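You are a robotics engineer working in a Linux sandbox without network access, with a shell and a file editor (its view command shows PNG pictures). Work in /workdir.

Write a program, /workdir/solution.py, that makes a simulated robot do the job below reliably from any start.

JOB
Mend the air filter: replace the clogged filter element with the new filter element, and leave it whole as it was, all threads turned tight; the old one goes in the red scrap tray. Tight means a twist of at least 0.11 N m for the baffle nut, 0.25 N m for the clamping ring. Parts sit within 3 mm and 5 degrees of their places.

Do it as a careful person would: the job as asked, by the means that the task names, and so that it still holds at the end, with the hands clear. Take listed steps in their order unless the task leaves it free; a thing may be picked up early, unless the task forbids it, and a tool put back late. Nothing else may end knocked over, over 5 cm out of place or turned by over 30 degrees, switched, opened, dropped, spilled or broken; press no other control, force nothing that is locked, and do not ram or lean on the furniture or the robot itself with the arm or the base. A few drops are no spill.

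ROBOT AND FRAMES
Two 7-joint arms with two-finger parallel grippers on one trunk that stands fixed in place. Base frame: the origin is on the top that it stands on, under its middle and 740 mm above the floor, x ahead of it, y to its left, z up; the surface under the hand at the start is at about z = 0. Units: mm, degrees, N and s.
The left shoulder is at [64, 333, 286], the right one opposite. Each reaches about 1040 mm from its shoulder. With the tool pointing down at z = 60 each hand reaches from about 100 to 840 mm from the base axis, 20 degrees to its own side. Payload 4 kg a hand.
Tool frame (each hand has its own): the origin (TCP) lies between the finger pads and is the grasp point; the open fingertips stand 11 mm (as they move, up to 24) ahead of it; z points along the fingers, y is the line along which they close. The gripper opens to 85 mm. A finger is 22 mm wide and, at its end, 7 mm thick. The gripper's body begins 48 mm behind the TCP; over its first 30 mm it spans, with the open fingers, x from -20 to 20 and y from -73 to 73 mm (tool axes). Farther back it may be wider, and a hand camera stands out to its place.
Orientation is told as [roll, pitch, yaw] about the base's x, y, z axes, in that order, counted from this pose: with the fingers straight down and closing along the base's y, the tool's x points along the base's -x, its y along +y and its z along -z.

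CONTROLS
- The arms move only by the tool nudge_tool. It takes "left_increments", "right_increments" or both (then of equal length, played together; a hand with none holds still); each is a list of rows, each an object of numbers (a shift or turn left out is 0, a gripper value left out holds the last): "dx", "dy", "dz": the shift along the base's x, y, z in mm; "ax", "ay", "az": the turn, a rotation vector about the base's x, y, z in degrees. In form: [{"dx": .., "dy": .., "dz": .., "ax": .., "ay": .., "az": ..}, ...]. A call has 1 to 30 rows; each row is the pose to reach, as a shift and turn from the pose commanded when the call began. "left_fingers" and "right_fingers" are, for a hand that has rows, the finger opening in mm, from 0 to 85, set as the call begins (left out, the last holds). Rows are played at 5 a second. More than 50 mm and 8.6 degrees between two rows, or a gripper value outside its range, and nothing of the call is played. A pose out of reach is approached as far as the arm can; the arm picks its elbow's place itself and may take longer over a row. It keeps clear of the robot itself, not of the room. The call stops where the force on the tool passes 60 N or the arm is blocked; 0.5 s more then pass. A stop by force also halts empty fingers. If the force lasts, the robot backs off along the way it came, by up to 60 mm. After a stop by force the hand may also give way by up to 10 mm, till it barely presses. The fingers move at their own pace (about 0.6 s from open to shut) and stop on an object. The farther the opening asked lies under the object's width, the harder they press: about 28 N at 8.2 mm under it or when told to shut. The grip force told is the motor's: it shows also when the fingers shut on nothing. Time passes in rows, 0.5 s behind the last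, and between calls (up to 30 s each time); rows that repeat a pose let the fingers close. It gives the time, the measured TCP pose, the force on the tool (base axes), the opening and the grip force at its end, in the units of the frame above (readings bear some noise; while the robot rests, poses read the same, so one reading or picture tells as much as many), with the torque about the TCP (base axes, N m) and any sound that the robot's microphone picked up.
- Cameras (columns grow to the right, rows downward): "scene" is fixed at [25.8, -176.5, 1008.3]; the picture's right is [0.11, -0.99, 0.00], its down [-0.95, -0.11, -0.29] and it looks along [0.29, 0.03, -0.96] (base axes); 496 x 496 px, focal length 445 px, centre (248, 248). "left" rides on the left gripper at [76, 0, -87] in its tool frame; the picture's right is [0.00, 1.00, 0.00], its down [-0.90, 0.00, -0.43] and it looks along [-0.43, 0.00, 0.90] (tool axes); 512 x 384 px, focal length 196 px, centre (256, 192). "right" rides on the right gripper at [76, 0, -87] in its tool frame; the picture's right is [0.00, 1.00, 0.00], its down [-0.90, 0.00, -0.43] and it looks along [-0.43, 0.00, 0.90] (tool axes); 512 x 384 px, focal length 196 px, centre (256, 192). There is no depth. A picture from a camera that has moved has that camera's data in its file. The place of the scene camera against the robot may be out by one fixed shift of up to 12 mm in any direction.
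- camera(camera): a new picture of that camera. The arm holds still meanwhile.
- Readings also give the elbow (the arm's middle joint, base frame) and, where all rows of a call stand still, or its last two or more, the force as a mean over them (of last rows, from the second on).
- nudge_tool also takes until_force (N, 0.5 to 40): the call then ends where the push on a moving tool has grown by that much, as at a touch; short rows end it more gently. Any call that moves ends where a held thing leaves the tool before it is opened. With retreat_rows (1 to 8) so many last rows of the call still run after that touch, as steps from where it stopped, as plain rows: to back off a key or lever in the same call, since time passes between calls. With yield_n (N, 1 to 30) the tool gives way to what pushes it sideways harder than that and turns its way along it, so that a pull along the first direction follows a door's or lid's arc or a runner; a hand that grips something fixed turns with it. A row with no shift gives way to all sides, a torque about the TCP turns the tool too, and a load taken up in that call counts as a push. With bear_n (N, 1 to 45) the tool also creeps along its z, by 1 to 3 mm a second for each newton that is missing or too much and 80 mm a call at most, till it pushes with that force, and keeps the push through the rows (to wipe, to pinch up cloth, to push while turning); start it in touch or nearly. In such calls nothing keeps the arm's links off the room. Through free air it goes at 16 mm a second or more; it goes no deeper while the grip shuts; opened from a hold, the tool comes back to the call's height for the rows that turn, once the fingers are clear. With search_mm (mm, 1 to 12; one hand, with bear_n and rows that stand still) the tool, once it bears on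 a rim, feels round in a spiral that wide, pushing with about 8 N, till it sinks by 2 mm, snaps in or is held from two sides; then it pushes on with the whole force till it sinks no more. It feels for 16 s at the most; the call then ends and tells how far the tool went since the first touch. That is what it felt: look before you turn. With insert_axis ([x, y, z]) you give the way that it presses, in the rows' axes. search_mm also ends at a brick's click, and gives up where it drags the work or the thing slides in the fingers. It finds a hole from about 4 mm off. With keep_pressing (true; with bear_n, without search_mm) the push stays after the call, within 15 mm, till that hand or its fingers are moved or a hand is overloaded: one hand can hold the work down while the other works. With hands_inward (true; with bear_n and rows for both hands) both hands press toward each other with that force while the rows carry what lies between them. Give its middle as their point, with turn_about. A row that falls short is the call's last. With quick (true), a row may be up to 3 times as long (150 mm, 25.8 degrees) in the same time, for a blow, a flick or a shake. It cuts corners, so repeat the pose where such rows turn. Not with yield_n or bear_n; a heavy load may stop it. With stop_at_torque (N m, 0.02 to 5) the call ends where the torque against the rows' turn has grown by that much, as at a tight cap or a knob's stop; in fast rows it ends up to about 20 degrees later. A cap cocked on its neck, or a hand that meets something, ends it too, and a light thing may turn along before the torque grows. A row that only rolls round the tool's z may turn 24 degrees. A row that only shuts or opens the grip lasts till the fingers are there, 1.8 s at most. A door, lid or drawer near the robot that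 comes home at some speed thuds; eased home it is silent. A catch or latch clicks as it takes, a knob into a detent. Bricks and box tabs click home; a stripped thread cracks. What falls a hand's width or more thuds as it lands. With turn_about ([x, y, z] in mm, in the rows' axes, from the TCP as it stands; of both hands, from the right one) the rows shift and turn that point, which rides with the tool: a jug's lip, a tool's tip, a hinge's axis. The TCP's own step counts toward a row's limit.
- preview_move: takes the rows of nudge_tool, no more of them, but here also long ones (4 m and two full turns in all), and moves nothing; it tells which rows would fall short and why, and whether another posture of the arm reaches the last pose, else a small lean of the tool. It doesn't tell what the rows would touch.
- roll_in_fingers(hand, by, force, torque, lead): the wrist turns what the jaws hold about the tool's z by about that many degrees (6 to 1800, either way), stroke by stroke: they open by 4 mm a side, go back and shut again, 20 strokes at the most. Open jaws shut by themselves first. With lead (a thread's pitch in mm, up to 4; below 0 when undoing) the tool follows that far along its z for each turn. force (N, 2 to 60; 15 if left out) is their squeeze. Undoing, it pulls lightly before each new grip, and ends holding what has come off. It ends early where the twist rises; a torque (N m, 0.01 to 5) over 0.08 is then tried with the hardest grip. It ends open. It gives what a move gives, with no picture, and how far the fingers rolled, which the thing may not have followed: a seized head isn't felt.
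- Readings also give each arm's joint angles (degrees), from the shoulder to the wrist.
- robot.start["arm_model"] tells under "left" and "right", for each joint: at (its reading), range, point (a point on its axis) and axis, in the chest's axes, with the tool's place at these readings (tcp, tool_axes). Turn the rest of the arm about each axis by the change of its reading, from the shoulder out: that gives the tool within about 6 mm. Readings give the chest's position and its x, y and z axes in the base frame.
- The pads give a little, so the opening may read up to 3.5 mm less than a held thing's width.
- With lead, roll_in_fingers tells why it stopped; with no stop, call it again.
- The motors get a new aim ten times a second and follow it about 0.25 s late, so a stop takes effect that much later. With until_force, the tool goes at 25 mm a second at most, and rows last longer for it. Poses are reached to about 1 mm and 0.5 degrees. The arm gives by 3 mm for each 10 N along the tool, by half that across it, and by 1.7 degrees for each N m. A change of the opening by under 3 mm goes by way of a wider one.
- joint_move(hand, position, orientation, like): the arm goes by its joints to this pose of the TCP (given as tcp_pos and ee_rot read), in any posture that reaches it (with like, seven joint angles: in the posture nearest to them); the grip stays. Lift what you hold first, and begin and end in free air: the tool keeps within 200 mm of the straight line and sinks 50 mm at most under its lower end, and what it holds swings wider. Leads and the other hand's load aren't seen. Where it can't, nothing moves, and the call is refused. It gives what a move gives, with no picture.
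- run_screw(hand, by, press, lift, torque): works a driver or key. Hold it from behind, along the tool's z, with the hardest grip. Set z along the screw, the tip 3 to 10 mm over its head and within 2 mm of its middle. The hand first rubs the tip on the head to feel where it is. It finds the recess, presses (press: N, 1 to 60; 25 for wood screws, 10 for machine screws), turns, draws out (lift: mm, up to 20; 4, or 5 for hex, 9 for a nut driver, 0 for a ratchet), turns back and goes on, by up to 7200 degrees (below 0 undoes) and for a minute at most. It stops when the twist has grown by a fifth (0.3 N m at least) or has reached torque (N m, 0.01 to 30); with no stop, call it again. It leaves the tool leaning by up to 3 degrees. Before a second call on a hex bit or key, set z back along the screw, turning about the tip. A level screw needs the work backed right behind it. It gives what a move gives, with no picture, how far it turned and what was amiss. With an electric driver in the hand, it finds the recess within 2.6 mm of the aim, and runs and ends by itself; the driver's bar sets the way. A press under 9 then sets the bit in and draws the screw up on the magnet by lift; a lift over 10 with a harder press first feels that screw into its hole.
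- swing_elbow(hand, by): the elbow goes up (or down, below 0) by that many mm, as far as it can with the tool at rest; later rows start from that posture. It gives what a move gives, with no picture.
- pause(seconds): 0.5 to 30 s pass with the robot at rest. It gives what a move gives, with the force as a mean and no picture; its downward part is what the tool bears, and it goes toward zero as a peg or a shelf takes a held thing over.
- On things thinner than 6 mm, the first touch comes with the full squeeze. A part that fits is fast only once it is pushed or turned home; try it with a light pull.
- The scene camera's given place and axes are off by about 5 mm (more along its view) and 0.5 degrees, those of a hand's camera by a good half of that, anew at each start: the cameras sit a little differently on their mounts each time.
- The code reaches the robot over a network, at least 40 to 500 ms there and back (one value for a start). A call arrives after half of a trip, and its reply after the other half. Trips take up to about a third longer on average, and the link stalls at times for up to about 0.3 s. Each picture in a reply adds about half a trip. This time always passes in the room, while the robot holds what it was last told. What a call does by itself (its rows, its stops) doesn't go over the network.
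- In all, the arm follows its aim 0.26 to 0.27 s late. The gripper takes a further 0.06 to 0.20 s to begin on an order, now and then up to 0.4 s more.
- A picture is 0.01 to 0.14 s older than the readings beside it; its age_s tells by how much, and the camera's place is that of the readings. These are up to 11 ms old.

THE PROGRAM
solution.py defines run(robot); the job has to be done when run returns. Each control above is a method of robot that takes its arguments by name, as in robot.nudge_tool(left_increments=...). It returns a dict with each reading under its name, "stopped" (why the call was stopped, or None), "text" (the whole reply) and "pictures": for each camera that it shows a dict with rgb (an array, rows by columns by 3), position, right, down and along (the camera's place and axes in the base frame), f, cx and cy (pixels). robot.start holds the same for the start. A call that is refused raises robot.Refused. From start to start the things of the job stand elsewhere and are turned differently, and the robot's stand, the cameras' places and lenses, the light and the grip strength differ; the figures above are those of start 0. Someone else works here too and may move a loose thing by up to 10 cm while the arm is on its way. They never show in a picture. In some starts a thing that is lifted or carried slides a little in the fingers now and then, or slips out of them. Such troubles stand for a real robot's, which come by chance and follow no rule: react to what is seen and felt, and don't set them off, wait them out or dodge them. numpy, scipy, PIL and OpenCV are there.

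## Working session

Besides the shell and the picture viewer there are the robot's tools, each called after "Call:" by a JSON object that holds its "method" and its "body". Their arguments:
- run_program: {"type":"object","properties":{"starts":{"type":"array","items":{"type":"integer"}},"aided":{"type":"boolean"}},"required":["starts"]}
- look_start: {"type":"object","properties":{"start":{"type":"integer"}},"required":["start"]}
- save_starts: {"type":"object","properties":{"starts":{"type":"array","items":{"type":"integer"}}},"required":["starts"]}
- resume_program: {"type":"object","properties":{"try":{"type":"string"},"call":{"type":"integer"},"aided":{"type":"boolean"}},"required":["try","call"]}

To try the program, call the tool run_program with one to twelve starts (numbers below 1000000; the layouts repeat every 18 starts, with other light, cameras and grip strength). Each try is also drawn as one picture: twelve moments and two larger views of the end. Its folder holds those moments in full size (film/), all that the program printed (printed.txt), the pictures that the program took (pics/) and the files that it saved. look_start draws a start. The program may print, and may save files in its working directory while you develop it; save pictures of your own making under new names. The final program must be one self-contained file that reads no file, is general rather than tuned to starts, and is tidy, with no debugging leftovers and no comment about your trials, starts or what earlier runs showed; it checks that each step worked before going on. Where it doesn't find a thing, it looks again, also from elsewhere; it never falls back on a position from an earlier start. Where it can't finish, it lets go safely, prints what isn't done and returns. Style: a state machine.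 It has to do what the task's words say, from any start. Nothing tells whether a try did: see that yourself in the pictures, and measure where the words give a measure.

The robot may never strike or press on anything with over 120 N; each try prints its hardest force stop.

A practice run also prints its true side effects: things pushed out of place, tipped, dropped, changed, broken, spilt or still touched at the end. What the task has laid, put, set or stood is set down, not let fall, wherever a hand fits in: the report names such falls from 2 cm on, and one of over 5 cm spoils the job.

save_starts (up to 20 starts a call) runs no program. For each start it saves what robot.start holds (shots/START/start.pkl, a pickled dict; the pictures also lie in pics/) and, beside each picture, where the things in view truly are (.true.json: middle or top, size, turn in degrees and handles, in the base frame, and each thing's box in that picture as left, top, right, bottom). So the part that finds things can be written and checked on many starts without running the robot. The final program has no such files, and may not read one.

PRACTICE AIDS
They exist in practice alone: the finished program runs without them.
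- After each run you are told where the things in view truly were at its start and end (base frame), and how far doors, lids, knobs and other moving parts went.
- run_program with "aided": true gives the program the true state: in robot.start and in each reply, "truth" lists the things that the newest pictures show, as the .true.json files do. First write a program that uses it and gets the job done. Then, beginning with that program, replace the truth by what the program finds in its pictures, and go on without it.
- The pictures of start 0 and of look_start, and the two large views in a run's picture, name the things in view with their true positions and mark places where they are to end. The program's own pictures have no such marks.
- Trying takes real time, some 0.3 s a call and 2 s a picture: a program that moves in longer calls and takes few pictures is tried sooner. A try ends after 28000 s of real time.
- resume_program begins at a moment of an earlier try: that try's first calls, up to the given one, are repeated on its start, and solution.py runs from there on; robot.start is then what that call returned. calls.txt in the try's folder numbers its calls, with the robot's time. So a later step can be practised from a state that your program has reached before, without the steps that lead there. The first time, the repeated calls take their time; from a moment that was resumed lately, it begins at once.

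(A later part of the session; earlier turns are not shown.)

```bash
cd /workdir; ls; ls runs | tail -15; wc -l src/*; cat dev/build.sh
```

```text
dev
pics
runs
shots
solution.py
src
start0
024_start5
024_start6
024_start9
025_start108
025_start109
025_start111
025_start112
025_start114
025_start115
025_start116
025_start118
025_start119
025_start122
025_start123
025_start124
   69 src/a_head.py
  105 src/b_parts.py
  130 src/c_view.py
  121 src/d_find.py
  146 src/e_hand.py
  106 src/f_bench.py
  421 src/g_work.py
  438 src/h_job.py
    4 src/z_run.py
 1540 total
#!/bin/bash
cd /workdir
if [ "$1" = final ]; then cat src/*.py > solution.py; else cat src/*.py ${1:-} dev/foot.py > solution.py; fi
python3 -c "import ast;ast.parse(open('/workdir/solution.py').read())" && wc -l solution.py
```

```bash
cd /workdir; cat src/a_head* src/b_parts* src/c_view*
```

```text
"""Replaces the element of an air filter.

The left arm undoes the clamping ring, sets bowl, guard and ring aside together,
undoes the baffle nut, lays the clogged element in the scrap tray, and builds the
filter up again round the new element. Units: mm, degrees, N and N m.
"""
import math
from contextlib import suppress
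from dataclasses import dataclass, replace
from itertools import islice, product

import cv2
import numpy as np
from scipy import ndimage
from scipy.optimize import least_squares
from scipy.spatial.transform import Rotation

UP = np.array([0.0, 0.0, 1.0])


class Trouble(Exception):
    """A step did not work."""


class NoWay(Trouble):
    """The arm cannot get to any of the poses offered."""


# ---------------------------------------------------------------- geometry

def heading(angle):
    return np.array([math.cos(math.radians(angle)), math.sin(math.radians(angle)), 0.0])


def bearing(vector):
    return math.degrees(math.atan2(vector[1], vector[0]))


def wrap(angle):
    return (angle + 180.0) % 360.0 - 180.0


def flat(point):
    return np.array([point[0], point[1], 0.0])


def apart(first, second):
    return math.hypot(first[0] - second[0], first[1] - second[1])


def turned(vector):
    return Rotation.from_rotvec(vector, degrees=True).as_matrix()


def drum(radius, low, high):
    """Points on both rims of an upright cylinder."""
    angles = np.linspace(0.0, 2.0 * np.pi, 36, endpoint=False)
    return np.array([[radius * math.cos(a), radius * math.sin(a), z] for z in (low, high) for a in angles])


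def block(half_x, half_y, low, high):
    return np.array([[sx * half_x, sy * half_y, z] for z in (low, high) for sx in (-1, 1) for sy in (-1, 1)], float)


def placed(bodies, position, yaw=0.0):
    rotation = turned(UP * yaw)
    return [body @ rotation.T + position for body in bodies]


# ---------------------------------------------------------------- the parts

@dataclass(frozen=True, eq=False)
class Shape:
    """How a thing looks in one way of resting: convex bodies about the point under its middle."""
    bodies: list
    material: str
    patches: tuple          # flat patches to search for, each with its material
    period: float = 0.0     # the turn after which it looks the same; 0 if it is round
    holes: tuple = ()
    fill: float = 0.75      # how much of it shows the material
    badge: str = ""         # a material that its last body has to show
    pad: float = 0.0        # how far from its foot the middle of the pads takes it
    width: float = 0.0      # what the fingers read on it there
    lean: float = 0.0       # of its axis from upright, toward its own x
    foot: tuple = (0.0, 0.0, 0.0)

    def yaws(self):
        return np.arange(0.0, min(self.period, 180.0), 15.0) if self.period else [0.0]

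    def radius(self):
        return float(np.linalg.norm(np.vstack(self.bodies)[:, :2], axis=1).max())

    def tipped(self, lean, period):
        """The same thing fallen over."""
        rotation, points = turned([0.0, lean, 0.0]), np.vstack(self.bodies)
        middle = rotation @ UP * points[:, 2].max() / 2.0
        foot = -np.array([middle[0], 0.0, (points @ rotation.T)[:, 2].min()])
        bodies = [body @ rotation.T + foot for body in self.bodies]
        patch = np.vstack(bodies) * [1.0, 1.0, 0.0] + UP * (foot + middle)[2]
        return replace(self, bodies=bodies, patches=((patch, self.material),), period=period,
                       holes=() if period else self.holes, lean=lean, foot=tuple(foot))


STACK_BODIES = [drum(30.0, 0.0, 19.0), drum(22.5, 19.0, 64.0), np.r_[drum(20.0, 64.0, 74.0), drum(13.0, 74.0, 86.0)],
                drum(4.7, 87.0, 100.0)]
HEAD_BODIES = [block(40.0, 60.0, 0.0, 9.0), block(31.0, 31.0, 6.0, 56.0), block(11.0, 41.0, 20.0, 44.0),
               drum(26.0, 56.0, 70.0), drum(3.0, 70.0, 110.0)]
STACK_SEAT, ELEMENT_SEAT, NUT_SEAT = 60.0, 64.0, 96.0

TRAY_WALLS = [block(2.0, 45.0, 0.0, 25.0) + [side * 53.0, 0.0, 0.0] for side in (-1, 1)] + \
             [block(55.0, 2.0, 0.0, 25.0) + [0.0, side * 43.0, 0.0] for side in (-1, 1)]
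TRAY_FLOOR, PLATE_TOP = 4.0, 6.0

PLATE_FACE = block(40.0, 60.0, PLATE_TOP, PLATE_TOP)
PLATE = Shape([PLATE_FACE], "grey", ((PLATE_FACE, "grey"),), 180.0)
TRAY = Shape([block(54.0, 44.0, 0.0, 25.0)], "red", ((block(55.0, 45.0, 18.0, 18.0), "red"),), 180.0)
STACK = Shape(STACK_BODIES, "foreign", ((drum(5.5, 94.0, 94.0), "bronze"),), pad=75.0, width=39.8)
NIPPLE = Shape(STACK_BODIES[3:], "bronze", STACK.patches)
NUT = Shape([drum(15.5, 0.0, 4.0), drum(11.4, 4.0, 20.0)], "grey", ((drum(14.5, 8.0, 8.0), "grey"),),
            holes=(drum(3.2, 20.0, 20.0),), pad=18.5, width=22.6)
NEW_ELEMENT = Shape([drum(13.0, 0.0, 32.0)], "bronze",
                    ((drum(13.0, 32.0, 32.0), "bronze"), (drum(14.0, 16.0, 16.0), "brown")),
                    holes=(drum(8.0, 32.0, 32.0),), fill=0.35, pad=23.0, width=25.6)
OLD_ELEMENT = Shape([drum(13.0, 0.0, 32.0)], "sooty", ((drum(14.0, 16.0, 16.0), "sooty"),), pad=23.0, width=25.6)


def lying_stack(slid, lean):
    """The bowl on its side, with the ring slid along it. It is then taken by its drain nipple."""
    bodies = [drum(20.5, 0.0, 12.0), drum(22.5, 12.0, 64.0), drum(30.0, slid, slid + 19.0)] + STACK_BODIES[2:]
    return replace(STACK, bodies=bodies, material="plain", badge="bronze", pad=101.0, width=9.4).tipped(lean, 360.0)


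FALLEN = {STACK: (lying_stack(10.0, 99.0), lying_stack(27.0, 103.0)),
          NUT: (replace(NUT, width=30.5).tipped(180.0, 0.0), NUT.tipped(104.0, 360.0)),
          NEW_ELEMENT: (NEW_ELEMENT.tipped(90.0, 180.0),),
          OLD_ELEMENT: (OLD_ELEMENT.tipped(90.0, 180.0),)}


@dataclass
class Sighting:
    shape: Shape
    at: np.ndarray
    yaw: float = 0.0
    score: float = 0.0

    def bodies(self):
        return placed(self.shape.bodies, self.at, self.yaw)

    def axis(self):
        return turned(UP * self.yaw) @ turned([0.0, self.shape.lean, 0.0]) @ UP

    def foot(self):
        return self.at + turned(UP * self.yaw) @ self.shape.foot


@dataclass(eq=False)
class Part:
    """A part that gets handled. Its place is "filter", "bench", "tray", "hand", "astray" or "gone"."""
    name: str
    shape: Shape
    seat: float         # height of its foot when it is on the filter
    opening: float      # how far the fingers open to pass over it
    lift: float         # how far it has to rise from its seat to be off the filter
    place: str = "filter"
    seen: Sighting = None

    def shapes(self):
        """The ways in which it may be resting."""
        return (self.shape,) + FALLEN[self.shape] if self.place == "astray" else (self.seen.shape,)

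    def height(self):
        return float(np.vstack(self.shape.bodies)[:, 2].max())


# ---------------------------------------------------------------- pictures

def ramp(values, low, high):
    return np.clip((values - low) / (high - low), 0.0, 1.0).astype(np.float32)


class View:
    """A picture, its camera's place, and how much each pixel looks like each material."""

    def __init__(self, picture, opening=None, mount=np.zeros(6)):
        self.rgb = picture["rgb"].astype(np.float32)
        self.focal = picture["f"]
        self.centre = np.array([picture["cx"], picture["cy"]]) - 0.5
        self.told = (np.array(picture["position"], float),
                     np.array([picture["right"], picture["down"], picture["along"]], float).T)
        self.remount(mount)
        self.clear = self._unhidden(opening)
        self._tell_materials()

    def remount(self, mount):
        """Corrects the camera's place by a shift and a turn in its own axes."""
        origin, axes = self.told
        self.origin = origin + axes @ mount[:3]
        self.axes = axes @ turned(mount[3:])

    def _unhidden(self, opening):
        rows, columns = np.indices(self.rgb.shape[:2])
        if opening is None:
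            return np.ones(rows.shape, np.float32)
        aside = np.abs(columns - self.centre[0]) / self.focal
        below = (rows - self.centre[1]) / self.focal
        over_fingers = below < 0.07 + 0.6 * np.maximum(0.0, aside - 0.46)
        between_fingers = (aside < opening / 272.0 - 0.03) & (below < 0.55)
        return (over_fingers | between_fingers).astype(np.float32)

    def _tell_materials(self):
        """Colours are judged against the bench's wood, which takes out the camera's cast."""
        logs = np.log(cv2.GaussianBlur(self.rgb, (0, 0), 0.7) + 6.0)
        warm, yellow, light = logs[..., 0] - logs[..., 1], logs[..., 1] - logs[..., 2], logs.mean(axis=2)
        woody = ((light > 4.0) & (warm + yellow > 0.39) & (np.abs(warm - 0.22) < 0.14)
                 & (np.abs(yellow - 0.34) < 0.14))
        if woody.sum() < 200:
            warm, yellow, light = warm - 0.2, yellow - 0.32, light - 4.9
        else:
            counts, warms, yellows = np.histogram2d(warm[woody], yellow[woody], 28, ((0.08, 0.36), (0.2, 0.48)))
            i, j = np.unravel_index(cv2.GaussianBlur(counts, (0, 0), 2.0).argmax(), counts.shape)
            woody &= np.hypot(warm - warms[i], yellow - yellows[j]) < 0.08
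            warm, yellow, light = (channel - np.median(channel[woody]) for channel in (warm, yellow, light))
        pale = -0.55 * warm - 0.83 * yellow
        streak = cv2.morphologyEx(light, cv2.MORPH_BLACKHAT, np.ones((9, 9), np.uint8))
        self.shares = {"red": ramp(np.minimum(warm, warm - yellow + 0.1), 0.14, 0.34),
                       "bronze": ramp(np.minimum(yellow, yellow - warm + 0.14), 0.08, 0.2),
                       "grey": ramp(pale, 0.09, 0.21),
                       "dark": ramp(-light, 0.95, 1.35)}
        self.shares["foreign"] = np.max(list(self.shares.values()), axis=0)
        self.shares["bare"] = ((self.shares["foreign"] < 0.4) & (streak < 0.32)).astype(np.float32)
        self.shares["depth"] = -light / 0.8
        self.shares["brown"] = np.maximum(self.shares["bronze"], ramp(-light, 0.6, 1.0) * (1.0 - self.shares["red"]))
        self.shares["plain"] = self.shares["foreign"] * (1.0 - self.shares["red"])
        self.shares["blue"] = ramp(pale, 0.38, 0.52)
        self.shares["sooty"] = ramp(-light - np.maximum(warm, 0.0), 0.55, 0.95)

    def material(self, name):
        return self.shares[name] * self.clear

    def project(self, points):
        local = (np.asarray(points) - self.origin) @ self.axes
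        return self.centre + self.focal * local[..., :2] / np.maximum(local[..., 2:], 1.0)

    def at_height(self, pixel, height):
        ray = self.axes @ np.append((np.asarray(pixel) - self.centre) / self.focal, 1.0)
        return self.origin + ray * (height - self.origin[2]) / min(ray[2], -1e-3)

    @staticmethod
    def sample(image, pixels):
        """The image's values at these pixels, 0 outside it."""
        where = np.moveaxis(pixels[..., ::-1], -1, 0)
        return ndimage.map_coordinates(image, where, order=1, mode="constant")

    def mask(self, bodies, grow=0):
        image = np.zeros(self.rgb.shape[:2], np.uint8)
        for body in bodies:
            hull = cv2.convexHull(np.clip(self.project(body), -4000, 4000).astype(np.float32))
            cv2.fillConvexPoly(image, np.round(hull * 16).astype(np.int32), 1, shift=4)
        if grow:
            image = cv2.dilate(image, cv2.getStructuringElement(cv2.MORPH_ELLIPSE, (2 * grow + 1,) * 2))
        return image > 0

    def outline(self, bodies, hidden_by=()):
        """Points on the visible outline of these bodies, with its outward normals in the picture."""
        shapes = [self.project(body).astype(np.float32) for body in list(bodies) + list(hidden_by)]
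        hulls = [cv2.convexHull(shape, returnPoints=False).ravel() for shape in shapes]
        points, normals = [], []
        for index, body in enumerate(bodies):
            shape, hull = shapes[index], hulls[index]
            others = [(shapes[k][hulls[k]], 0.0 if k < len(bodies) else -3.0)
                      for k in range(len(shapes)) if k != index]
            for start, end in zip(hull, np.roll(hull, -1)):
                side = shape[end] - shape[start]
                length = float(np.hypot(*side))
                if not 1e-3 < length < 2000.0:
                    continue
                count = max(1, round(length / 2.0))
                for share in (np.arange(count) + 0.5) / count:
                    pixel = tuple(float(v) for v in shape[start] + share * side)
                    if all(cv2.pointPolygonTest(other, pixel, True) < margin for other, margin in others):
                        points.append(body[start] + share * (body[end] - body[start]))
                        normals.append([side[1] / length, -side[0] / length])
        return np.reshape(points, (-1, 3)), np.reshape(normals, (-1, 2))

    def edges(self, points, normals, material, reach):
        """Where the material ends along each normal: pixels, and which of them were found."""
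        pixels = self.project(points)
        steps = np.arange(-reach - 2.5, reach + 2.6, 0.5)
        lines = pixels[:, None] + steps[:, None] * normals[:, None]
        drop = ndimage.correlate1d(self.sample(material, lines), [0.2] * 5 + [0.0] + [-0.2] * 5, mode="nearest")
        best = (drop - 0.02 * np.abs(steps))[:, 5:-5].argmax(axis=1) + 5
        found = drop[np.arange(len(best)), best] > 0.4
        across = np.linspace(-2.5, 2.5, 11)
        lines = pixels[:, None] + (steps[best][:, None] + across)[..., None] * normals[:, None]
        colours = np.stack([self.sample(self.rgb[..., k], lines) for k in range(3)], axis=-1)
        inner, outer = colours[:, :2].mean(axis=1), colours[:, -2:].mean(axis=1)
        contrast = inner - outer
        share = np.einsum("nkc,nc->nk", colours - outer[:, None], contrast)
        share /= np.maximum((contrast ** 2).sum(axis=1), 1.0)[:, None]
        offsets = steps[best] + np.clip(5.5 * (np.clip(share, -0.2, 1.2).mean(axis=1) - 0.5), -1.5, 1.5)
        found &= self.sample(self.clear, lines).min(axis=1) > 0.99
        return pixels + offsets[:, None] * normals, found
```

```bash
cd /workdir; cat src/d_find* src/e_hand* src/f_bench*
```

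```text
# ---------------------------------------------------------------- finding things

def likely_places(view, shape, patch, material, centre, span, hidden_by, count):
    """Places and turns at which a patch of the shape stands out from its surroundings."""
    size = float(np.linalg.norm(patch[:, :2], axis=1).max())
    cell = 3.0 if size > 40.0 else 1.5
    ticks = np.arange(-span - size, span + size + cell, cell)
    grid = np.stack(np.broadcast_arrays(ticks[:, None], ticks, patch[0, 2]), axis=-1) + centre
    seen = view.sample(view.material(material) * ~view.mask(hidden_by), view.project(grid))
    half = int((size + 10.0) / cell) + 1
    scores = []
    for yaw in shape.yaws():
        corners = (patch @ turned(UP * yaw).T)[:, 1::-1] / cell + half
        inside = np.zeros((2 * half + 1,) * 2, np.uint8)
        cv2.fillConvexPoly(inside, cv2.convexHull(np.round(corners).astype(np.int32)), 1)
        gap = ndimage.distance_transform_edt(1 - inside) * cell
        around = (gap > 2.0) & (gap < 10.0)
        kernel = inside / inside.sum() - around / around.sum()
        scores.append(cv2.filter2D(seen, -1, kernel.astype(np.float32), borderType=cv2.BORDER_CONSTANT))
    best = np.max(scores, axis=0)
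    peaks = np.argwhere((best == ndimage.maximum_filter(best, half)) & (best > 0.25))
    peaks = sorted(peaks.tolist(), key=lambda peak: -best[tuple(peak)])[:count]
    turns = np.argmax(scores, axis=0)
    return [Sighting(shape, flat(grid[i, j]) + UP * centre[2], shape.yaws()[turns[i, j]]) for i, j in peaks]


def trace(view, thing, covers, reach):
    """The thing's visible outline and hole: model points, normals, pixels of the edges, and which were found."""
    parts = []
    for bodies, material in ((thing.shape.bodies, thing.shape.material), (thing.shape.holes, "depth")):
        points, normals = view.outline(placed(bodies, thing.at, thing.yaw), covers)
        visible = view.sample(view.clear, view.project(points) + 3.0 * normals) > 0.99
        points, normals = points[visible], normals[visible]
        parts.append((points, normals, *view.edges(points, normals, view.material(material), reach)))
    return [np.concatenate(arrays) for arrays in zip(*parts)]


def fit(view, guess, hidden_by=(), reaches=(7, 4, 2, 2)):
    """Moves a guess on its level until its outline lies on the picture's edges, and scores it."""
    thing, shape = replace(guess, score=0.0), guess.shape
    for reach in reaches:
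        covers = hidden_by(thing.at, thing.yaw) if callable(hidden_by) else hidden_by
        points, normals, pixels, found = trace(view, thing, covers, reach)
        if found.sum() < 10 or np.linalg.eigvalsh(normals[found].T @ normals[found])[0] < 2.5:
            return thing
        offsets = points[found] - thing.at

        def misses(change):
            moved = offsets @ turned(UP * change[2]).T + thing.at + flat(change)
            gaps = ((view.project(moved) - pixels[found]) * normals[found]).sum(axis=1)
            return np.r_[gaps, change[2] * (0.01 if shape.period else 10.0)]

        solved = least_squares(misses, np.zeros(3), loss="cauchy" if reach < 3 else "soft_l1", f_scale=0.7)
        thing = Sighting(shape, thing.at + flat(solved.x), thing.yaw + (solved.x[2] if shape.period else 0.0))
    whole = view.mask(thing.bodies())
    inside = whole & ~view.mask(covers) & (view.clear > 0)
    if inside.sum() > 0.25 * whole.sum():
        on_edge = np.exp(-0.5 * (solved.fun[:-1] / 1.3) ** 2).sum() / len(found)
        thing.score = float(on_edge * min(1.0, view.material(shape.material)[inside].mean() / shape.fill))
    if shape.badge:
        thing.score *= float(view.material(shape.badge)[view.mask(thing.bodies()[-1:], grow=1)].max(initial=0.0))
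    return thing


def search(view, shapes, centre, span, hidden_by=(), count=5):
    """Sightings of any of these shapes within span of centre, on its level, the best first."""
    plain = () if callable(hidden_by) else hidden_by
    fits = [fit(view, replace(guess, yaw=guess.yaw + extra), hidden_by)
            for shape in shapes for patch in shape.patches
            for guess in likely_places(view, shape, *patch, centre, span, plain, count)
            for extra in np.arange(0.0, shape.period or 1.0, 90.0)]
    return sorted((found for found in fits if apart(found.at, centre) <= 1.42 * span), key=lambda found: -found.score)


def tower(at, yaw):
    """What stands on the filter's plate when the filter is whole."""
    return placed(HEAD_BODIES[1:], at, yaw) + placed(STACK_BODIES, at + UP * STACK_SEAT)


def find_filter(views, centre, span):
    """The plate that bears the filter's blue head, or None. One with a brass nipple over it goes first."""
    found = []
    for view in views:
        for plate in search(view, [PLATE], centre, span, tower, count=8):
            head = view.mask(placed(HEAD_BODIES[1:2], plate.at, plate.yaw))
            nipple = view.mask(placed(NIPPLE.bodies, plate.at + UP * STACK_SEAT), grow=3)
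            if plate.score > 0.7 and view.material("blue")[head].mean() > 0.13:
                found.append((plate.score + 0.2 * view.material("bronze")[nipple].max(initial=0.0), plate))
    return max(found, key=lambda entry: entry[0])[1] if found else None


def calibrate(views, plate):
    """Fits the filter's place and the error of the hand camera's mount to views from several sides."""
    state = np.r_[plate.at[:2], plate.yaw, np.zeros(9)]
    for reach in (8, 5, 3, 2, 2):
        at, traces = flat(state), []
        for view in views:
            view.remount(state[3:9])
            for kind, bodies, covers, material in (
                    (0, placed(PLATE.bodies, at, state[2]), tower(at, state[2]), "grey"),
                    (1, placed(NIPPLE.bodies, at + UP * STACK_SEAT), (), "bronze")):
                points, normals = view.outline(bodies, covers)
                pixels, found = view.edges(points, normals, view.material(material), reach)
                own = (points[found] - at) @ turned(UP * state[2])
                traces.append((view, kind, own, normals[found], pixels[found]))

        def misses(values):
            gaps = []
            for view, kind, own, normals, pixels in traces:
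                view.remount(values[3:9])
                moved = own @ turned(UP * values[2]).T + flat(values) + UP * kind * values[11]
                gaps.append(((view.project(moved) - pixels) * normals).sum(axis=1) + values[9 + kind])
            return np.concatenate(gaps + [values[3:] * [0.4, 0.4, 0.4, 4.0, 4.0, 4.0, 1.0, 1.0, 0.5]])

        state = least_squares(misses, state, loss="soft_l1", f_scale=0.3).x
    nipples = sum(len(pixels) >= 4 for _, kind, _, _, pixels in traces if kind == 1)
    if nipples < 3 or (np.abs(misses(state)) < 1.0).sum() < 60 * len(views):
        raise Trouble("the views of the filter do not agree")
    return Sighting(PLATE, flat(state), state[2]), state[3:9]


# ---------------------------------------------------------------- moving a hand

@dataclass(frozen=True)
class Pose:
    """The TCP, the turn about the vertical, and the lean about the fingers' closing line."""
    at: np.ndarray
    yaw: float
    tilt: float = 0.0

    def axes(self):
        return turned(UP * self.yaw) @ turned([0.0, self.tilt, 0.0]) @ np.diag([-1.0, 1.0, -1.0])

    def raised(self, by):
        return replace(self, at=self.at + UP * by)

    def level(self, height):
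        return replace(self, at=flat(self.at) + UP * height)

    def numbers(self):
        return np.r_[self.at, self.yaw, self.tilt]


def between(start, end, step=45.0, turn=8.0):
    """Evenly spaced poses after start, up to end."""
    change = end.numbers() - start.numbers()
    count = max(1, math.ceil(max(np.linalg.norm(change[:3]) / step, math.hypot(*change[3:]) / turn) - 1e-6))
    rows = start.numbers() + np.outer(np.arange(1, count + 1) / count, change)
    return [Pose(row[:3], row[3], row[4]) for row in rows]


class Hand:
    def __init__(self, robot, side):
        self.robot, self.side = robot, side
        self.reply = robot.start
        self.aim = Pose(self.read("tcp_pos"), self.read("ee_rot")[2], self.read("ee_rot")[1])
        self.opening = float(self.read("width"))
        joints = np.array(robot.start["arm_model"][side]["point"]) + robot.start["chest position"]
        self.shoulder = np.r_[joints[0, :2], joints[1, 2]]

    def read(self, name):
        return np.array(self.reply[f"{self.side}_{name}"], float)

    def measured(self):
        _, tilt, yaw = self.read("ee_rot")
        return Pose(self.read("tcp_pos"), self.aim.yaw + wrap(yaw - self.aim.yaw), tilt)

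    def _rows(self, poses):
        rows, turn = [], np.zeros(3)
        for pose in poses:
            short = Rotation.from_matrix(pose.axes() @ self.aim.axes().T).as_rotvec(degrees=True)
            long = short - 360.0 * short / max(np.linalg.norm(short), 1.0)
            turn = long if np.linalg.norm(long - turn) < np.linalg.norm(short - turn) else short
            rows.append(self._row(pose.at - self.aim.at, turn))
        return rows

    @staticmethod
    def _row(shift, turn):
        return dict(zip(("dx", "dy", "dz", "ax", "ay", "az"), map(float, np.r_[shift, turn])))

    def _nudge(self, rows, **options):
        self.reply = self.robot.nudge_tool(**{f"{self.side}_increments": rows}, **options)

    def play(self, poses, fingers=None, **options):
        """Runs through the poses. True if a touch or twist that was asked for ended it."""
        if fingers is not None:
            self.opening = options[f"{self.side}_fingers"] = float(fingers)
        poses = list(poses)
        while poses:
            count = 1
            while count < min(30, len(poses)) and abs(poses[count].yaw - self.aim.yaw) < 165.0:
                count += 1
            batch, poses = poses[:count], poses[count:]
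            self._nudge(self._rows(batch), **options)
            stop = self.reply["stopped"]
            if stop or "out of reach" in self.reply["text"]:
                self.aim = self._got_to(batch) if stop and "asked" in stop else self.measured()
                if stop and "asked" in stop:
                    return True
                raise Trouble(stop or "a pose was out of the arm's reach")
            self.aim = batch[-1]
        return False

    def _got_to(self, poses):
        line = [pose for start, end in zip([self.aim] + poses, poses) for pose in between(start, end, 0.2, 0.2)]
        yaw = self.read("ee_rot")[2]
        return min(line, key=lambda pose: math.hypot(np.linalg.norm(pose.at - self.read("tcp_pos")),
                                                     wrap(pose.yaw - yaw)))

    def go(self, pose, step=45.0, turn=8.0, rest=0, **options):
        return self.play(between(self.aim, pose, step, turn) + [pose] * rest, **options)

    def can_follow(self, poses):
        """Whether the arm gets through these poses without meeting a limit or the robot itself."""
        for scale in (1.0, 1.5, 2.2, 3.3, 5.0):
            line = [pose for pair in zip([self.aim] + poses, poses) for pose in between(*pair, 60 * scale, 15 * scale)]
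            if len(line) <= 30:
                break
        try:
            reply = self.robot.preview_move(**{f"{self.side}_increments": self._rows(line)})
        except self.robot.Refused:
            return False
        return "fall short" not in reply["text"]

    def jump(self, pose, like):
        """Goes by the joints, for a change of the wrist's posture."""
        try:
            self.reply = self.robot.joint_move(hand=self.side, position=[float(v) for v in pose.at],
                                               orientation=[0.0, float(pose.tilt), float(wrap(pose.yaw))],
                                               like=[float(v) for v in like])
        except self.robot.Refused as refusal:
            raise Trouble(str(refusal)) from None
        self.aim = pose
        if self.reply["stopped"]:
            self.aim = self.measured()
            raise Trouble(self.reply["stopped"])

    def settle(self, within=0.8, tries=4):
        """Trims the commanded pose until the measured one is where it was meant to be."""
        for _ in range(tries):
            shift = self.aim.at - self.read("tcp_pos")
            axes = Rotation.from_euler("xyz", self.read("ee_rot"), degrees=True).as_matrix() @ np.diag([-1, 1, -1])
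            turn = Rotation.from_matrix(self.aim.axes() @ axes.T).as_rotvec(degrees=True)
            if math.hypot(*shift[:2]) < within and abs(shift[2]) < 1.2 and np.linalg.norm(turn) < 0.7:
                return
            self._nudge([self._row(0.7 * np.clip(shift, -5, 5), 0.7 * np.clip(turn, -3, 3))] * 2)
            if self.reply["stopped"]:
                self.aim = self.measured()
                raise Trouble(self.reply["stopped"])

    def fingers(self, opening, rest=3):
        """Sets the fingers and gives the width that they come to."""
        self.play([self.aim] * rest, fingers=opening)
        return float(self.read("width"))

    def feel(self, width, force):
        """Presses down and feels round in a spiral for the hole or the seat."""
        self._nudge(self._rows([self.aim] * 3), bear_n=force, search_mm=width, insert_axis=[0.0, 0.0, -1.0])
        self.aim = replace(self.aim, at=self.read("tcp_pos"))

    def tighten(self, by, lead, torque):
        """Rolls what is between the fingers clockwise. True if the twist rose to this torque."""
        self.reply = self.robot.roll_in_fingers(hand=self.side, by=by, lead=lead, torque=torque)
        self.aim, self.opening = replace(self.measured(), tilt=self.aim.tilt), float(self.read("width"))
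        return "rose to the torque" in (self.reply["stopped"] or "")


# ---------------------------------------------------------------- room to move

CELL = 5.0
GRID = (120, 130, 52)
PAD_AHEAD, PAD_HALF = 12.0, 11.0


class Bench:
    """How high the strange things on the bench may be: what was never seen as bare wood counts as solid."""

    def __init__(self, plate, views, known):
        self.corner = plate.at - [280.0, 280.0, 0.0]
        cells = np.moveaxis(np.indices(GRID, np.float32), 0, -1) * CELL + self.corner.astype(np.float32)
        votes = np.zeros(GRID, np.uint8)
        for view in views:
            bare = (view.material("bare") > 0.5) | view.mask(known + plate.bodies(), grow=3)
            bare &= ~view.mask(tower(plate.at, plate.yaw), grow=3) & (view.clear > 0)
            votes += view.sample(bare.astype(np.float32), view.project(cells)) > 0.9
        free = votes >= 2
        self.clutter = np.where(free.any(axis=2), free.argmax(axis=2), GRID[2]) * CELL
        self.clutter[self._footprint(placed([block(55.0, 75.0, 0.0, 0.0)], plate.at, plate.yaw)[0])] = 0.0

    def _footprint(self, body):
        image = np.zeros(GRID[:2], np.uint8)
        corners = ((body - self.corner)[:, 1::-1] / CELL * 16).astype(np.int32)
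        cv2.fillConvexPoly(image, cv2.convexHull(corners), 1, shift=4)
        return image > 0

    def heights(self, bodies):
        heights = self.clutter.copy()
        for body in bodies:
            under = self._footprint(body)
            heights[under] = np.maximum(heights[under], body[:, 2].max())
        return heights

    def cluttered(self, thing):
        return (self.clutter[self._footprint(np.vstack(thing.bodies()))] > 0.0).mean() > 0.5


class Space:
    """The distance from any point to the nearest obstacle."""

    def __init__(self, bench, bodies):
        self.corner = bench.corner
        self.heights = bench.heights(bodies)
        self.distance = ndimage.distance_transform_edt(np.arange(GRID[2]) * CELL >= self.heights[..., None]) * CELL

    def gaps(self, balls):
        """The free room round each ball, given as rows of x, y, z and radius."""
        where = (balls[:, :3] - self.corner).T / CELL
        return ndimage.map_coordinates(self.distance, where, order=1, mode="nearest") - CELL / 2.0 - balls[:, 3]

    def crowding(self, balls):
        """A cost that grows as the balls come near things or down to the bench's top."""
        gaps = np.minimum(self.gaps(balls), 8.0 * (balls[:, 2] - balls[:, 3]))
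        return float((np.maximum(0.0, 16.0 - gaps) ** 2).sum() / 16.0)


def hand_balls(pose, opening):
    """Fingers, knuckles, wrist and camera as balls."""
    half = opening / 2.0
    balls = [[80.0, 0.0, -97.0, 30.0], [0.0, 0.0, -105.0, 42.0], [0.0, 0.0, -150.0, 44.0],
             [0.0, 0.0, -210.0, 48.0], [0.0, 0.0, -270.0, 48.0]]
    for side in (-1.0, 1.0):
        balls += [[0.0, side * (half + 15.0), -26.0, 14.0], [0.0, side * (half / 2.0 + 32.0), -56.0, 22.0]]
        balls += [[x, side * (half + 3.5), z, 5.0] for x in (-6.0, 6.0) for z in (18.0, 0.0)]
    balls = np.array(balls)
    return np.c_[balls[:, :3] @ pose.axes().T + pose.at, balls[:, 3]]


def overhang(lean):
    """How far a pad's corner stands out from its middle when the pad leans."""
    return PAD_HALF * (abs(math.cos(math.radians(lean))) + abs(math.sin(math.radians(lean))))


def gripping(seen, yaw, tilt=0.0):
    """The pose in which the pads take a part that rests as seen."""
    along = Pose(seen.at, yaw, tilt).axes()[:, 2]
    across = math.degrees(math.acos(np.clip(-along @ seen.axis(), -1.0, 1.0)))
    pads = seen.foot() + seen.axis() * (seen.shape.pad - PAD_HALF + overhang(across))
    pads[2] = max(pads[2], seen.at[2] + overhang(tilt) + 2.0)
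    return Pose(pads - PAD_AHEAD * along, yaw, tilt)


class Hold:
    """A part as it lies in the fingers, in the tool's frame."""

    def __init__(self, part, pose, width):
        self.part, self.tilt, self.width = part, pose.tilt, width
        ends = [part.seen.foot() + share * part.height() * part.seen.axis() for share in (0.5, 0.0, 1.0)]
        points = (np.vstack([ends] + [body[::6] for body in part.seen.bodies()]) - pose.at) @ pose.axes()
        self.points = points - [0.0, points[0, 1], 0.0]

    def over(self, spot, yaw, tilt):
        """The pose in which the part, or else the fingertips, just come down on a spot."""
        axes = Pose(spot, yaw, tilt).axes()
        points = self.points @ axes.T
        lowest = min(points[:, 2].min(), PAD_AHEAD * axes[2, 2] - overhang(tilt))
        return Pose(spot - flat(points[0]) - UP * lowest, yaw, tilt)

    def balls(self, pose):
        """The hand and the part, with room for the part to slide down."""
        points = self.points @ pose.axes().T + pose.at - 5.0 * UP
        return np.r_[hand_balls(pose, self.width), np.c_[points, np.zeros(len(points))]]
```

```bash
cd /workdir; cat src/g_work*
```

```text
# ---------------------------------------------------------------- looking, carrying and setting down

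WRIST_BEHIND, ARM_REACH = 309.5, 727.0
TILTS = (0.0, 8.0, -8.0, 16.0, -16.0, 24.0, -24.0, 32.0, -32.0)
TURNING_TILTS = (-36.0, -28.0, -20.0, 0.0, 46.0, 54.0, 62.0)
VIEWPOINTS = ((0.0, 0.0), (55.0, 0.0), (110.0, 0.0), (110.0, 24.0), (165.0, 24.0))    # how far back, and the lean
HOVER = 46.0
SURE = 0.55
TOO_CROWDED = 250.0


def righting_tilts(part, pose):
    """Leans of the hand at which a fallen part, taken in this pose, comes to its next way of resting, the best first."""
    lean = part.seen.shape.lean
    goal = max(shape.lean for shape in (part.shape,) + FALLEN[part.shape] if shape.lean < lean - 30.0)
    forward = abs(wrap(pose.yaw - part.seen.yaw)) > 90.0 if part.seen.shape.period else pose.tilt <= 0.0
    tilts = [pose.tilt + (1.0 if forward else -1.0) * (lean - goal - short) for short in (0.0, 11.0, 22.0)]
    return [tilt for tilt in tilts if TURNING_TILTS[0] - 1.0 <= tilt <= TURNING_TILTS[-1] + 1.0]


class Worker:
    """The left hand and what it knows of the bench."""

    def __init__(self, robot):
        self.robot = robot
        self.hand, self.other = Hand(robot, "left"), Hand(robot, "right")
        self.mount = np.zeros(6)
        self.plate = self.tray = self.bench = None
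        self.held = self.awkward = None
        self.tried = []
        self.stack = Part("bowl with its guard and ring", STACK, STACK_SEAT, 62.0, 70.0)
        self.nut = Part("baffle nut", NUT, NUT_SEAT, 42.0, 30.0)
        self.old = Part("clogged element", OLD_ELEMENT, ELEMENT_SEAT, 44.0, 62.0)
        self.new = Part("new element", NEW_ELEMENT, ELEMENT_SEAT, 44.0, 62.0, place="bench")
        self.parts = (self.stack, self.nut, self.old, self.new)

    # -- what is where

    def seat(self, part):
        return self.plate.at + UP * part.seat

    def put(self, part, place, foot=None):
        part.place = place
        if foot is not None:
            part.seen = Sighting(part.shape, np.array(foot))

    def things(self, without=()):
        """The bodies of the filter and of the parts that stand about. A stray part may be on the filter too."""
        bodies = placed(HEAD_BODIES, self.plate.at, self.plate.yaw)
        for part in self.parts:
            if part not in without and part.place != "hand" and part.seen:
                bodies += part.seen.bodies()
                if part.place == "astray":
                    bodies += placed(part.shape.bodies, self.seat(part))
        return bodies

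    def space(self, without=()):
        bodies = self.things(without) + placed([drum(68.0, 0.0, 400.0)], flat(self.other.shoulder))
        if self.tray:
            bodies += placed(TRAY_WALLS, self.tray.at, self.tray.yaw)
        return Space(self.bench, bodies)

    # -- choosing poses and ways

    def facing(self, point):
        """The yaw at which the wrist is in the middle of its range, for work at this point."""
        return bearing(self.hand.shoulder - point)

    def beside(self, point):
        """The point, moved off the other arm's shoulder until a hand has room to turn over it."""
        away = flat(point - self.other.shoulder)
        return point + away * max(0.0, 195.0 / np.linalg.norm(away) - 1.0)

    def yaws(self, point):
        return self.facing(point) + np.arange(-150.0, 151.0, 15.0)

    def in_reach(self, pose):
        return np.linalg.norm(pose.at - WRIST_BEHIND * pose.axes()[:, 2] - self.hand.shoulder) < ARM_REACH

    def balls(self, pose):
        return self.held.balls(pose) if self.held else hand_balls(pose, self.hand.opening)

    def ways(self, start, goal, space):
        """Ways up, across and down to goal, as lists of poses with their cost, the best first."""
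        middle = self.beside(self.plate.at + 100.0 * heading(self.facing(self.plate.at) - 30.0))
        found = []
        for height in np.arange(min(start.at[2], goal.at[2]), max(260.0, start.at[2] + 1.0), 15.0):
            ends = [pose.level(max(height, pose.at[2])) for pose in (start, goal)]
            for index, pose in enumerate((start, goal)):
                while not self.in_reach(ends[index]) and ends[index].at[2] > pose.at[2] + 5.0:
                    ends[index] = ends[index].raised(-5.0)
            hub = [replace(pose, at=middle + UP * height) for pose in (start, goal)]
            for extra, corners in ((0.0, ends), (25.0, [ends[0], *hub, ends[1]])):
                line = [pose for pair in zip(corners, corners[1:]) for pose in between(*pair, 15.0, 12.0)]
                if all(self.in_reach(pose) for pose in line[:-1]):
                    cost = 4.0 * max(space.crowding(self.balls(pose)) for pose in line) + extra + 0.05 * height
                    found.append((cost, corners + [goal]))
        return [way for _, way in sorted(found, key=lambda entry: entry[0])]

    def way_to(self, goal, space, then=()):
        """The best way to goal that the arm can follow, and from there through the poses in then."""
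        ways = self.ways(self.hand.aim, goal, space)
        direct, roundabout = ([way for way in ways if len(way) == size][:1] for size in (3, 5))
        for way in sorted(direct + roundabout, key=lambda way: [id(other) for other in ways].index(id(way))):
            if self.hand.can_follow(way + list(then)):
                return way
        return None

    def follow(self, way):
        corners = [self.hand.aim] + way
        step = 30.0 if self.held else 45.0
        self.hand.play([pose for pair in zip(corners, corners[1:]) for pose in between(*pair, step)] + [way[-1]])
        self.check_held()

    def travel(self, goal):
        way = self.way_to(goal, self.space())
        if way is None:
            raise NoWay("the arm finds no clear way")
        self.follow(way)

    def rise_for(self, part, foot):
        return part.lift if apart(foot, self.plate.at) < 5.0 else HOVER

    def ranked(self, poses, part, space, rise):
        """Those of the poses at a part that are in reach, with their cost, the best first."""
        found = []
        for pose in poses:
            if self.in_reach(pose) and self.in_reach(pose.raised(rise)):
                cost = sum(space.crowding(hand_balls(pose.raised(up), part.opening)) for up in (0.0, rise))
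                cost += 60.0 * sum(np.linalg.norm(pose.numbers() - old.numbers()) < 8.0 for old in self.tried)
                found.append((cost + 0.015 * abs(pose.yaw - self.hand.aim.yaw), pose))
        return sorted((entry for entry in found if entry[0] < TOO_CROWDED), key=lambda entry: entry[0])

    def takes(self, part, tilt, space):
        """Poses for taking a part with this lean of the hand; one that lies is taken across its axis."""
        seen, yaws = part.seen, self.yaws(part.seen.at)
        if seen.shape.period:
            yaws = [yaw for yaw in wrap(seen.yaw) + np.arange(-360.0, 361.0, 180.0) if yaws[0] - 8 < yaw < yaws[-1] + 8]
        return self.ranked([gripping(seen, yaw, tilt) for yaw in yaws], part, space, self.rise_for(part, seen.at))

    def puts(self, hold, targets, tilt, space, yaws=None):
        """Poses for leaving a held part, each with its cost and its target, the best first."""
        found = []
        for rank, target in enumerate(targets):
            poses = [hold.over(target, yaw, tilt) for yaw in (self.yaws(target) if yaws is None else yaws)]
            found += [(cost + 4.0 * rank, pose, target) for cost, pose in
                      self.ranked(poses, hold.part, space, self.rise_for(hold.part, target))[:4]]
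        return sorted(found, key=lambda entry: entry[0])

    def grasps(self, part, targets, tilts=TILTS):
        """Poses for taking a part that also let it be put at one of the targets, the best first."""
        space, found = self.space(without=(part,)), []
        for tilt in tilts:
            takes = self.takes(part, tilt, space)[:4]
            puts = takes and self.puts(Hold(part, takes[0][1], part.seen.shape.width), targets, tilt, space)
            if puts:
                found += [(cost + puts[0][0] + 0.6 * abs(tilt), pose) for cost, pose in takes]
        return [pose for _, pose in sorted(found, key=lambda entry: entry[0])]

    def turning_grasps(self, part, space):
        """Poses for taking a fallen part, with their cost. Those from which the hand can right it come first."""
        found = []
        for tilt in TURNING_TILTS:
            for cost, pose in self.takes(part, tilt, space)[:3]:
                choices = len(righting_tilts(part, pose))
                if choices or tilt == 0.0:
                    found.append((cost + (90.0, 30.0, 10.0, 0.0)[choices] + 0.2 * abs(tilt), pose))
        return sorted(found, key=lambda entry: entry[0])

    def handy_lies(self, part):
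        """Ways to lay the held, fallen part in which the hand can then take it for righting, the best first."""
        space, found = self.space(), []
        for spot, turn in product(self.free_spots(part), np.arange(-90.0, 91.0, 30.0)):
            lie = Sighting(part.seen.shape, spot, self.facing(spot) + turn)
            found += [(cost, pose, lie) for cost, pose in self.turning_grasps(replace(part, seen=lie), space)[:1]
                      if pose.tilt]
        for _, pose, lie in sorted(found, key=lambda entry: entry[0])[:12]:
            if self.way_to(pose.raised(HOVER), space, then=[pose.raised(-4.0)]):
                yield lie

    def free_spots(self, part):
        """Bare places on the bench near the filter with room for the hand, the best first."""
        space = self.space(without=(part,))
        ticks = np.arange(-230.0, 231.0, 10.0)
        spots = np.array([self.plate.at + [x, y, 0.0] for x in ticks for y in ticks])
        room = space.gaps(np.c_[spots, np.full(len(spots), part.seen.shape.radius())])
        merit = np.minimum(room, 60.0) - 0.12 * np.linalg.norm(spots - self.plate.at, axis=1)
        found = []
        for index in np.argsort(-merit):
            spot = spots[index]
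            if room[index] > 10.0 and all(apart(spot, other) > 35.0 for _, other in found):
                poses = [gripping(Sighting(part.shape, spot), yaw) for yaw in self.yaws(spot)]
                found += [(cost - merit[index], spot) for cost, _ in self.ranked(poses, part, space, 130.0)[:1]]
            if len(found) == 8:
                break
        if not found:
            raise Trouble(f"there is no room to set the {part.name} down")
        return [spot for _, spot in sorted(found, key=lambda entry: entry[0])]

    # -- looking

    def look(self):
        picture = self.robot.camera(camera="left")["pictures"]["left"]
        return View(picture, 0.0 if self.held else float(self.hand.read("width")), self.mount)

    def views_of(self, point):
        """Pictures of a point's surroundings, each from another side."""
        space, used = self.space(), []
        for _ in range(5):
            found = []
            for yaw, (back, tilt), height in product(self.yaws(point)[::2], VIEWPOINTS, (150.0, 205.0)):
                pose = Pose(flat(point) + back * heading(yaw) + UP * height, yaw, tilt)
                if self.in_reach(pose):
                    eye = pose.at + pose.axes() @ [76.0, 0.0, -87.0]
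                    sight = np.linspace(point + UP * 20.0, eye, 12)[3:]
                    cost = 4.0 * space.crowding(self.balls(pose)) + space.crowding(np.c_[sight, np.full(9, 8.0)])
                    cost += 0.02 * (np.linalg.norm(pose.at - self.hand.aim.at) + abs(yaw - self.hand.aim.yaw))
                    cost += 0.05 * abs(back - 55.0) + 0.4 * tilt + sum(max(0.0, 70.0 - abs(yaw - old)) for old in used)
                    found.append((cost, pose))
            for _, pose in sorted(found, key=lambda entry: entry[0])[:12]:
                way = self.way_to(pose, space)
                if way:
                    self.follow(way)
                    used.append(pose.yaw)
                    yield self.look()
                    break

    def level_at(self, point):
        """The height of what lies under a point: the tray's floor, the filter's plate, or the bench."""
        for thing, half, level in ((self.tray, [52.0, 42.0], TRAY_FLOOR), (self.plate, [40.0, 60.0], PLATE_TOP)):
            if np.all(np.abs((point - thing.at) @ turned(UP * thing.yaw))[:2] < half):
                return level
        return 0.0

    def spot(self, view, part, near, span):
        """The part, if this picture shows it resting near a place."""
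        others, near = self.things(without=(part,)), flat(near) + UP * self.level_at(near)
        fits = [fit(view, replace(part.seen, at=near), others)] + search(view, part.shapes(), near, span, others)
        for found in sorted(fits, key=lambda found: 0.05 * bool(found.shape.lean) - found.score)[:6]:
            level = self.level_at(found.at)
            if found.score > SURE and level != found.at[2]:
                found = fit(view, replace(found, at=flat(found.at) + UP * level), others)
            if found.score > SURE and not self.bench.cluttered(found):
                if found.shape.period == 180.0:
                    found.yaw = self.facing(found.at) + wrap(2.0 * (found.yaw - self.facing(found.at))) / 2.0
                return found
        return None

    def still_there(self, view, part):
        """Where to grip a part that a close look shows in its known place, else None."""
        if part.seen.shape.lean:
            found = fit(view, part.seen, self.things(without=(part,)))
            return part.seen if found.score > SURE / 2.0 and apart(found.at, part.seen.at) < 6.0 else None
        found = self.spot(view, part, part.seen.at, 25.0)
        return found if found and apart(found.at, part.seen.at) < 5.0 else None

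    def sight(self, part, near, looks):
        """Looks for a part round a place, from one side after another until it is seen."""
        for view in islice(self.views_of(near), looks):
            found = self.spot(view, part, near, 130.0) or self.spot(view, part, self.plate.at, 260.0)
            if found:
                part.seen = found
                return True
        return False

    def locate(self, part):
        if not self.sight(part, part.seen.at, 4):
            self.put(part, "astray")
            raise Trouble(f"the {part.name} is not to be seen")

    def spot_tray(self, view):
        """The tray, if this picture shows it in its known place or moved from there."""
        others = self.things()
        fits = [fit(view, self.tray, others)] + search(view, [TRAY], self.tray.at, 150.0, others, count=2)
        found = max(fits, key=lambda found: found.score)
        return found if found.score > SURE else None

    def locate_tray(self):
        for view in self.views_of(self.tray.at):
            found = self.spot_tray(view)
            if found:
                self.tray = found
                return
        raise Trouble("the scrap tray is not to be seen")

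    # -- taking and leaving

    def slipped(self):
        return self.hand.read("width") < min(self.held.width, self.held.part.seen.shape.width) - 5.0

    def check_held(self):
        if self.held and self.slipped():
            raise Trouble(f"the {self.held.part.name} slipped out of the fingers")

    def go_over(self, part, poses):
        """Brings the open hand over a part, and gives the first of the poses that the arm can take."""
        self.hand.fingers(part.opening, rest=1)
        space, rise = self.space(), self.rise_for(part, part.seen.at)
        for pose in poses[:14]:
            way = self.way_to(pose.raised(HOVER), space, then=[pose.raised(-3.0), pose.raised(rise)])
            if way:
                self.tried.append(pose)
                self.follow(way)
                return pose
        raise NoWay(f"the hand cannot get at the {part.name}")

    def close_on(self, part, pose):
        """Goes down round a part and grips it."""
        self.hand.settle()
        if self.hand.go(pose, step=5.0, rest=1, until_force=6.0):
            raise Trouble(f"the fingers met something on their way down to the {part.name}")
        self.hand.settle()
        width = part.seen.shape.width
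        spare = 9.0 if part.seen.shape.lean else 3.0
        if not width - 3.0 < self.hand.fingers(max(0.0, width - 12.0)) < width + spare:
            raise Trouble(f"the fingers did not close on the {part.name}")

    def take_from_bench(self, part, choose):
        """Picks a part up in one of the poses that choose gives. A last look shows whether it has been moved."""
        for _ in range(5):
            self.locate(part)
            self.awkward = part
            pose = self.go_over(part, choose())
            self.awkward = None
            view = self.look()
            found = self.still_there(view, part)
            if found:
                part.seen = found
                pose = gripping(found, pose.yaw, pose.tilt)
                self.hand.go(pose.raised(HOVER), rest=1)
                self.close_on(part, pose)
                if not self.lift(part, HOVER):
                    raise Trouble(f"the {part.name} does not come away from the bench")
                return pose
            part.seen = self.spot(view, part, part.seen.at, 130.0) or part.seen
        self.put(part, "astray")
        raise Trouble(f"the {part.name} does not stay where it is seen")

    def take_from_filter(self, part, targets, tilts=TILTS):
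        """Lifts a part off the filter. False if it holds fast."""
        self.close_on(part, self.go_over(part, self.grasps(part, targets, tilts)))
        return self.lift(part, part.lift)

    def is_fast(self, pull=5.0):
        """Whether what the fingers grip holds against a light pull upward."""
        start, height = self.hand.aim, self.hand.read("tcp_pos")[2]
        stopped = self.hand.go(start.raised(pull), step=1.0, rest=2, until_force=6.0)
        fast = stopped or self.hand.read("tcp_pos")[2] - height < pull / 2.0
        self.hand.go(start.raised(0.0 if fast else 1.5), step=3.0)
        return fast

    def lift(self, part, rise):
        """Raises a gripped part, gently at first. False if it holds fast."""
        start, before = self.hand.aim, part.place
        self.held = Hold(part, replace(start, at=self.hand.read("tcp_pos")), float(self.hand.read("width")))
        self.put(part, "hand")
        if self.hand.go(start.raised(10.0), step=2.0, until_force=9.0):
            self.held = None
            self.put(part, before)
            self.hand.go(start, step=3.0)
            return False
        self.tried = []
        self.hand.go(start.raised(rise), step=10.0, rest=1)
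        self.check_held()
        return True

    def bring_over(self, targets, yaws=None, tilts=None):
        """Carries the held part to above the first target that suits, and gives the pose for leaving it there."""
        part, space = self.held.part, self.space()
        for tilt in [self.held.tilt] if tilts is None else tilts:
            for _, pose, target in self.puts(self.held, targets, tilt, space, yaws)[:14]:
                way = self.way_to(pose.raised(self.rise_for(part, target)), space, then=[pose.raised(-4.0)])
                if way:
                    self.follow(way)
                    return pose, target
        raise NoWay(f"the arm finds no way to carry the {part.name}")

    def lower(self, pose, early=14.0):
        """Lowers the held part until it bears, and tells how far over the pose that was."""
        self.hand.settle()
        if not self.hand.go(pose.raised(early), step=5.0, until_force=4.0):
            if not self.hand.go(pose.raised(-8.0), step=1.5, until_force=3.0):
                raise Trouble(f"nothing bears the {self.held.part.name}")
        self.check_held()
        return float(self.hand.read("tcp_pos")[2] - pose.at[2])

    def seat_held(self, pose, early):
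        """Lowers the held part on to the filter, feeling for its seat if it bears too soon."""
        if self.lower(pose, early) > 2.5:
            self.hand.feel(3.0, 6.0)
            self.check_held()
        if self.hand.read("tcp_pos")[2] - pose.at[2] > early - 3.0 or apart(self.hand.aim.at, pose.at) > 6.0:
            raise Trouble(f"the {self.held.part.name} does not go down to its seat")

    def let_go(self, place, foot):
        part, self.held = self.held.part, None
        self.put(part, place, foot)
        self.hand.fingers(part.opening)
        self.hand.go(self.hand.aim.raised(HOVER), step=10.0, rest=2)

    def set_down(self, spots=None, yaws=None, tilts=None):
        """Leaves the held part on a bare place of the bench. How it came to rest is yet to be seen."""
        part = self.held.part
        spots = spots or self.free_spots(part)
        while spots:
            pose, spot = self.bring_over(spots, yaws, tilts)
            if self.lower(pose) < 13.0:
                self.let_go("astray", spot)
                return
            self.hand.go(pose.raised(HOVER + 25.0), step=10.0)
            spots = [other for other in spots if apart(other, spot) > 50.0]
        raise Trouble(f"there is no room to set the {part.name} down")

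    def park(self):
        """Sets the held part down, and sees that it stands where it was left."""
        part = self.held.part
        upright = part.seen.shape is part.shape
        self.set_down()
        found = upright and fit(self.look(), part.seen, self.things(without=(part,)))
        if found and found.score > SURE and apart(found.at, part.seen.at) < 8.0:
            self.put(part, "bench", found.at)
```

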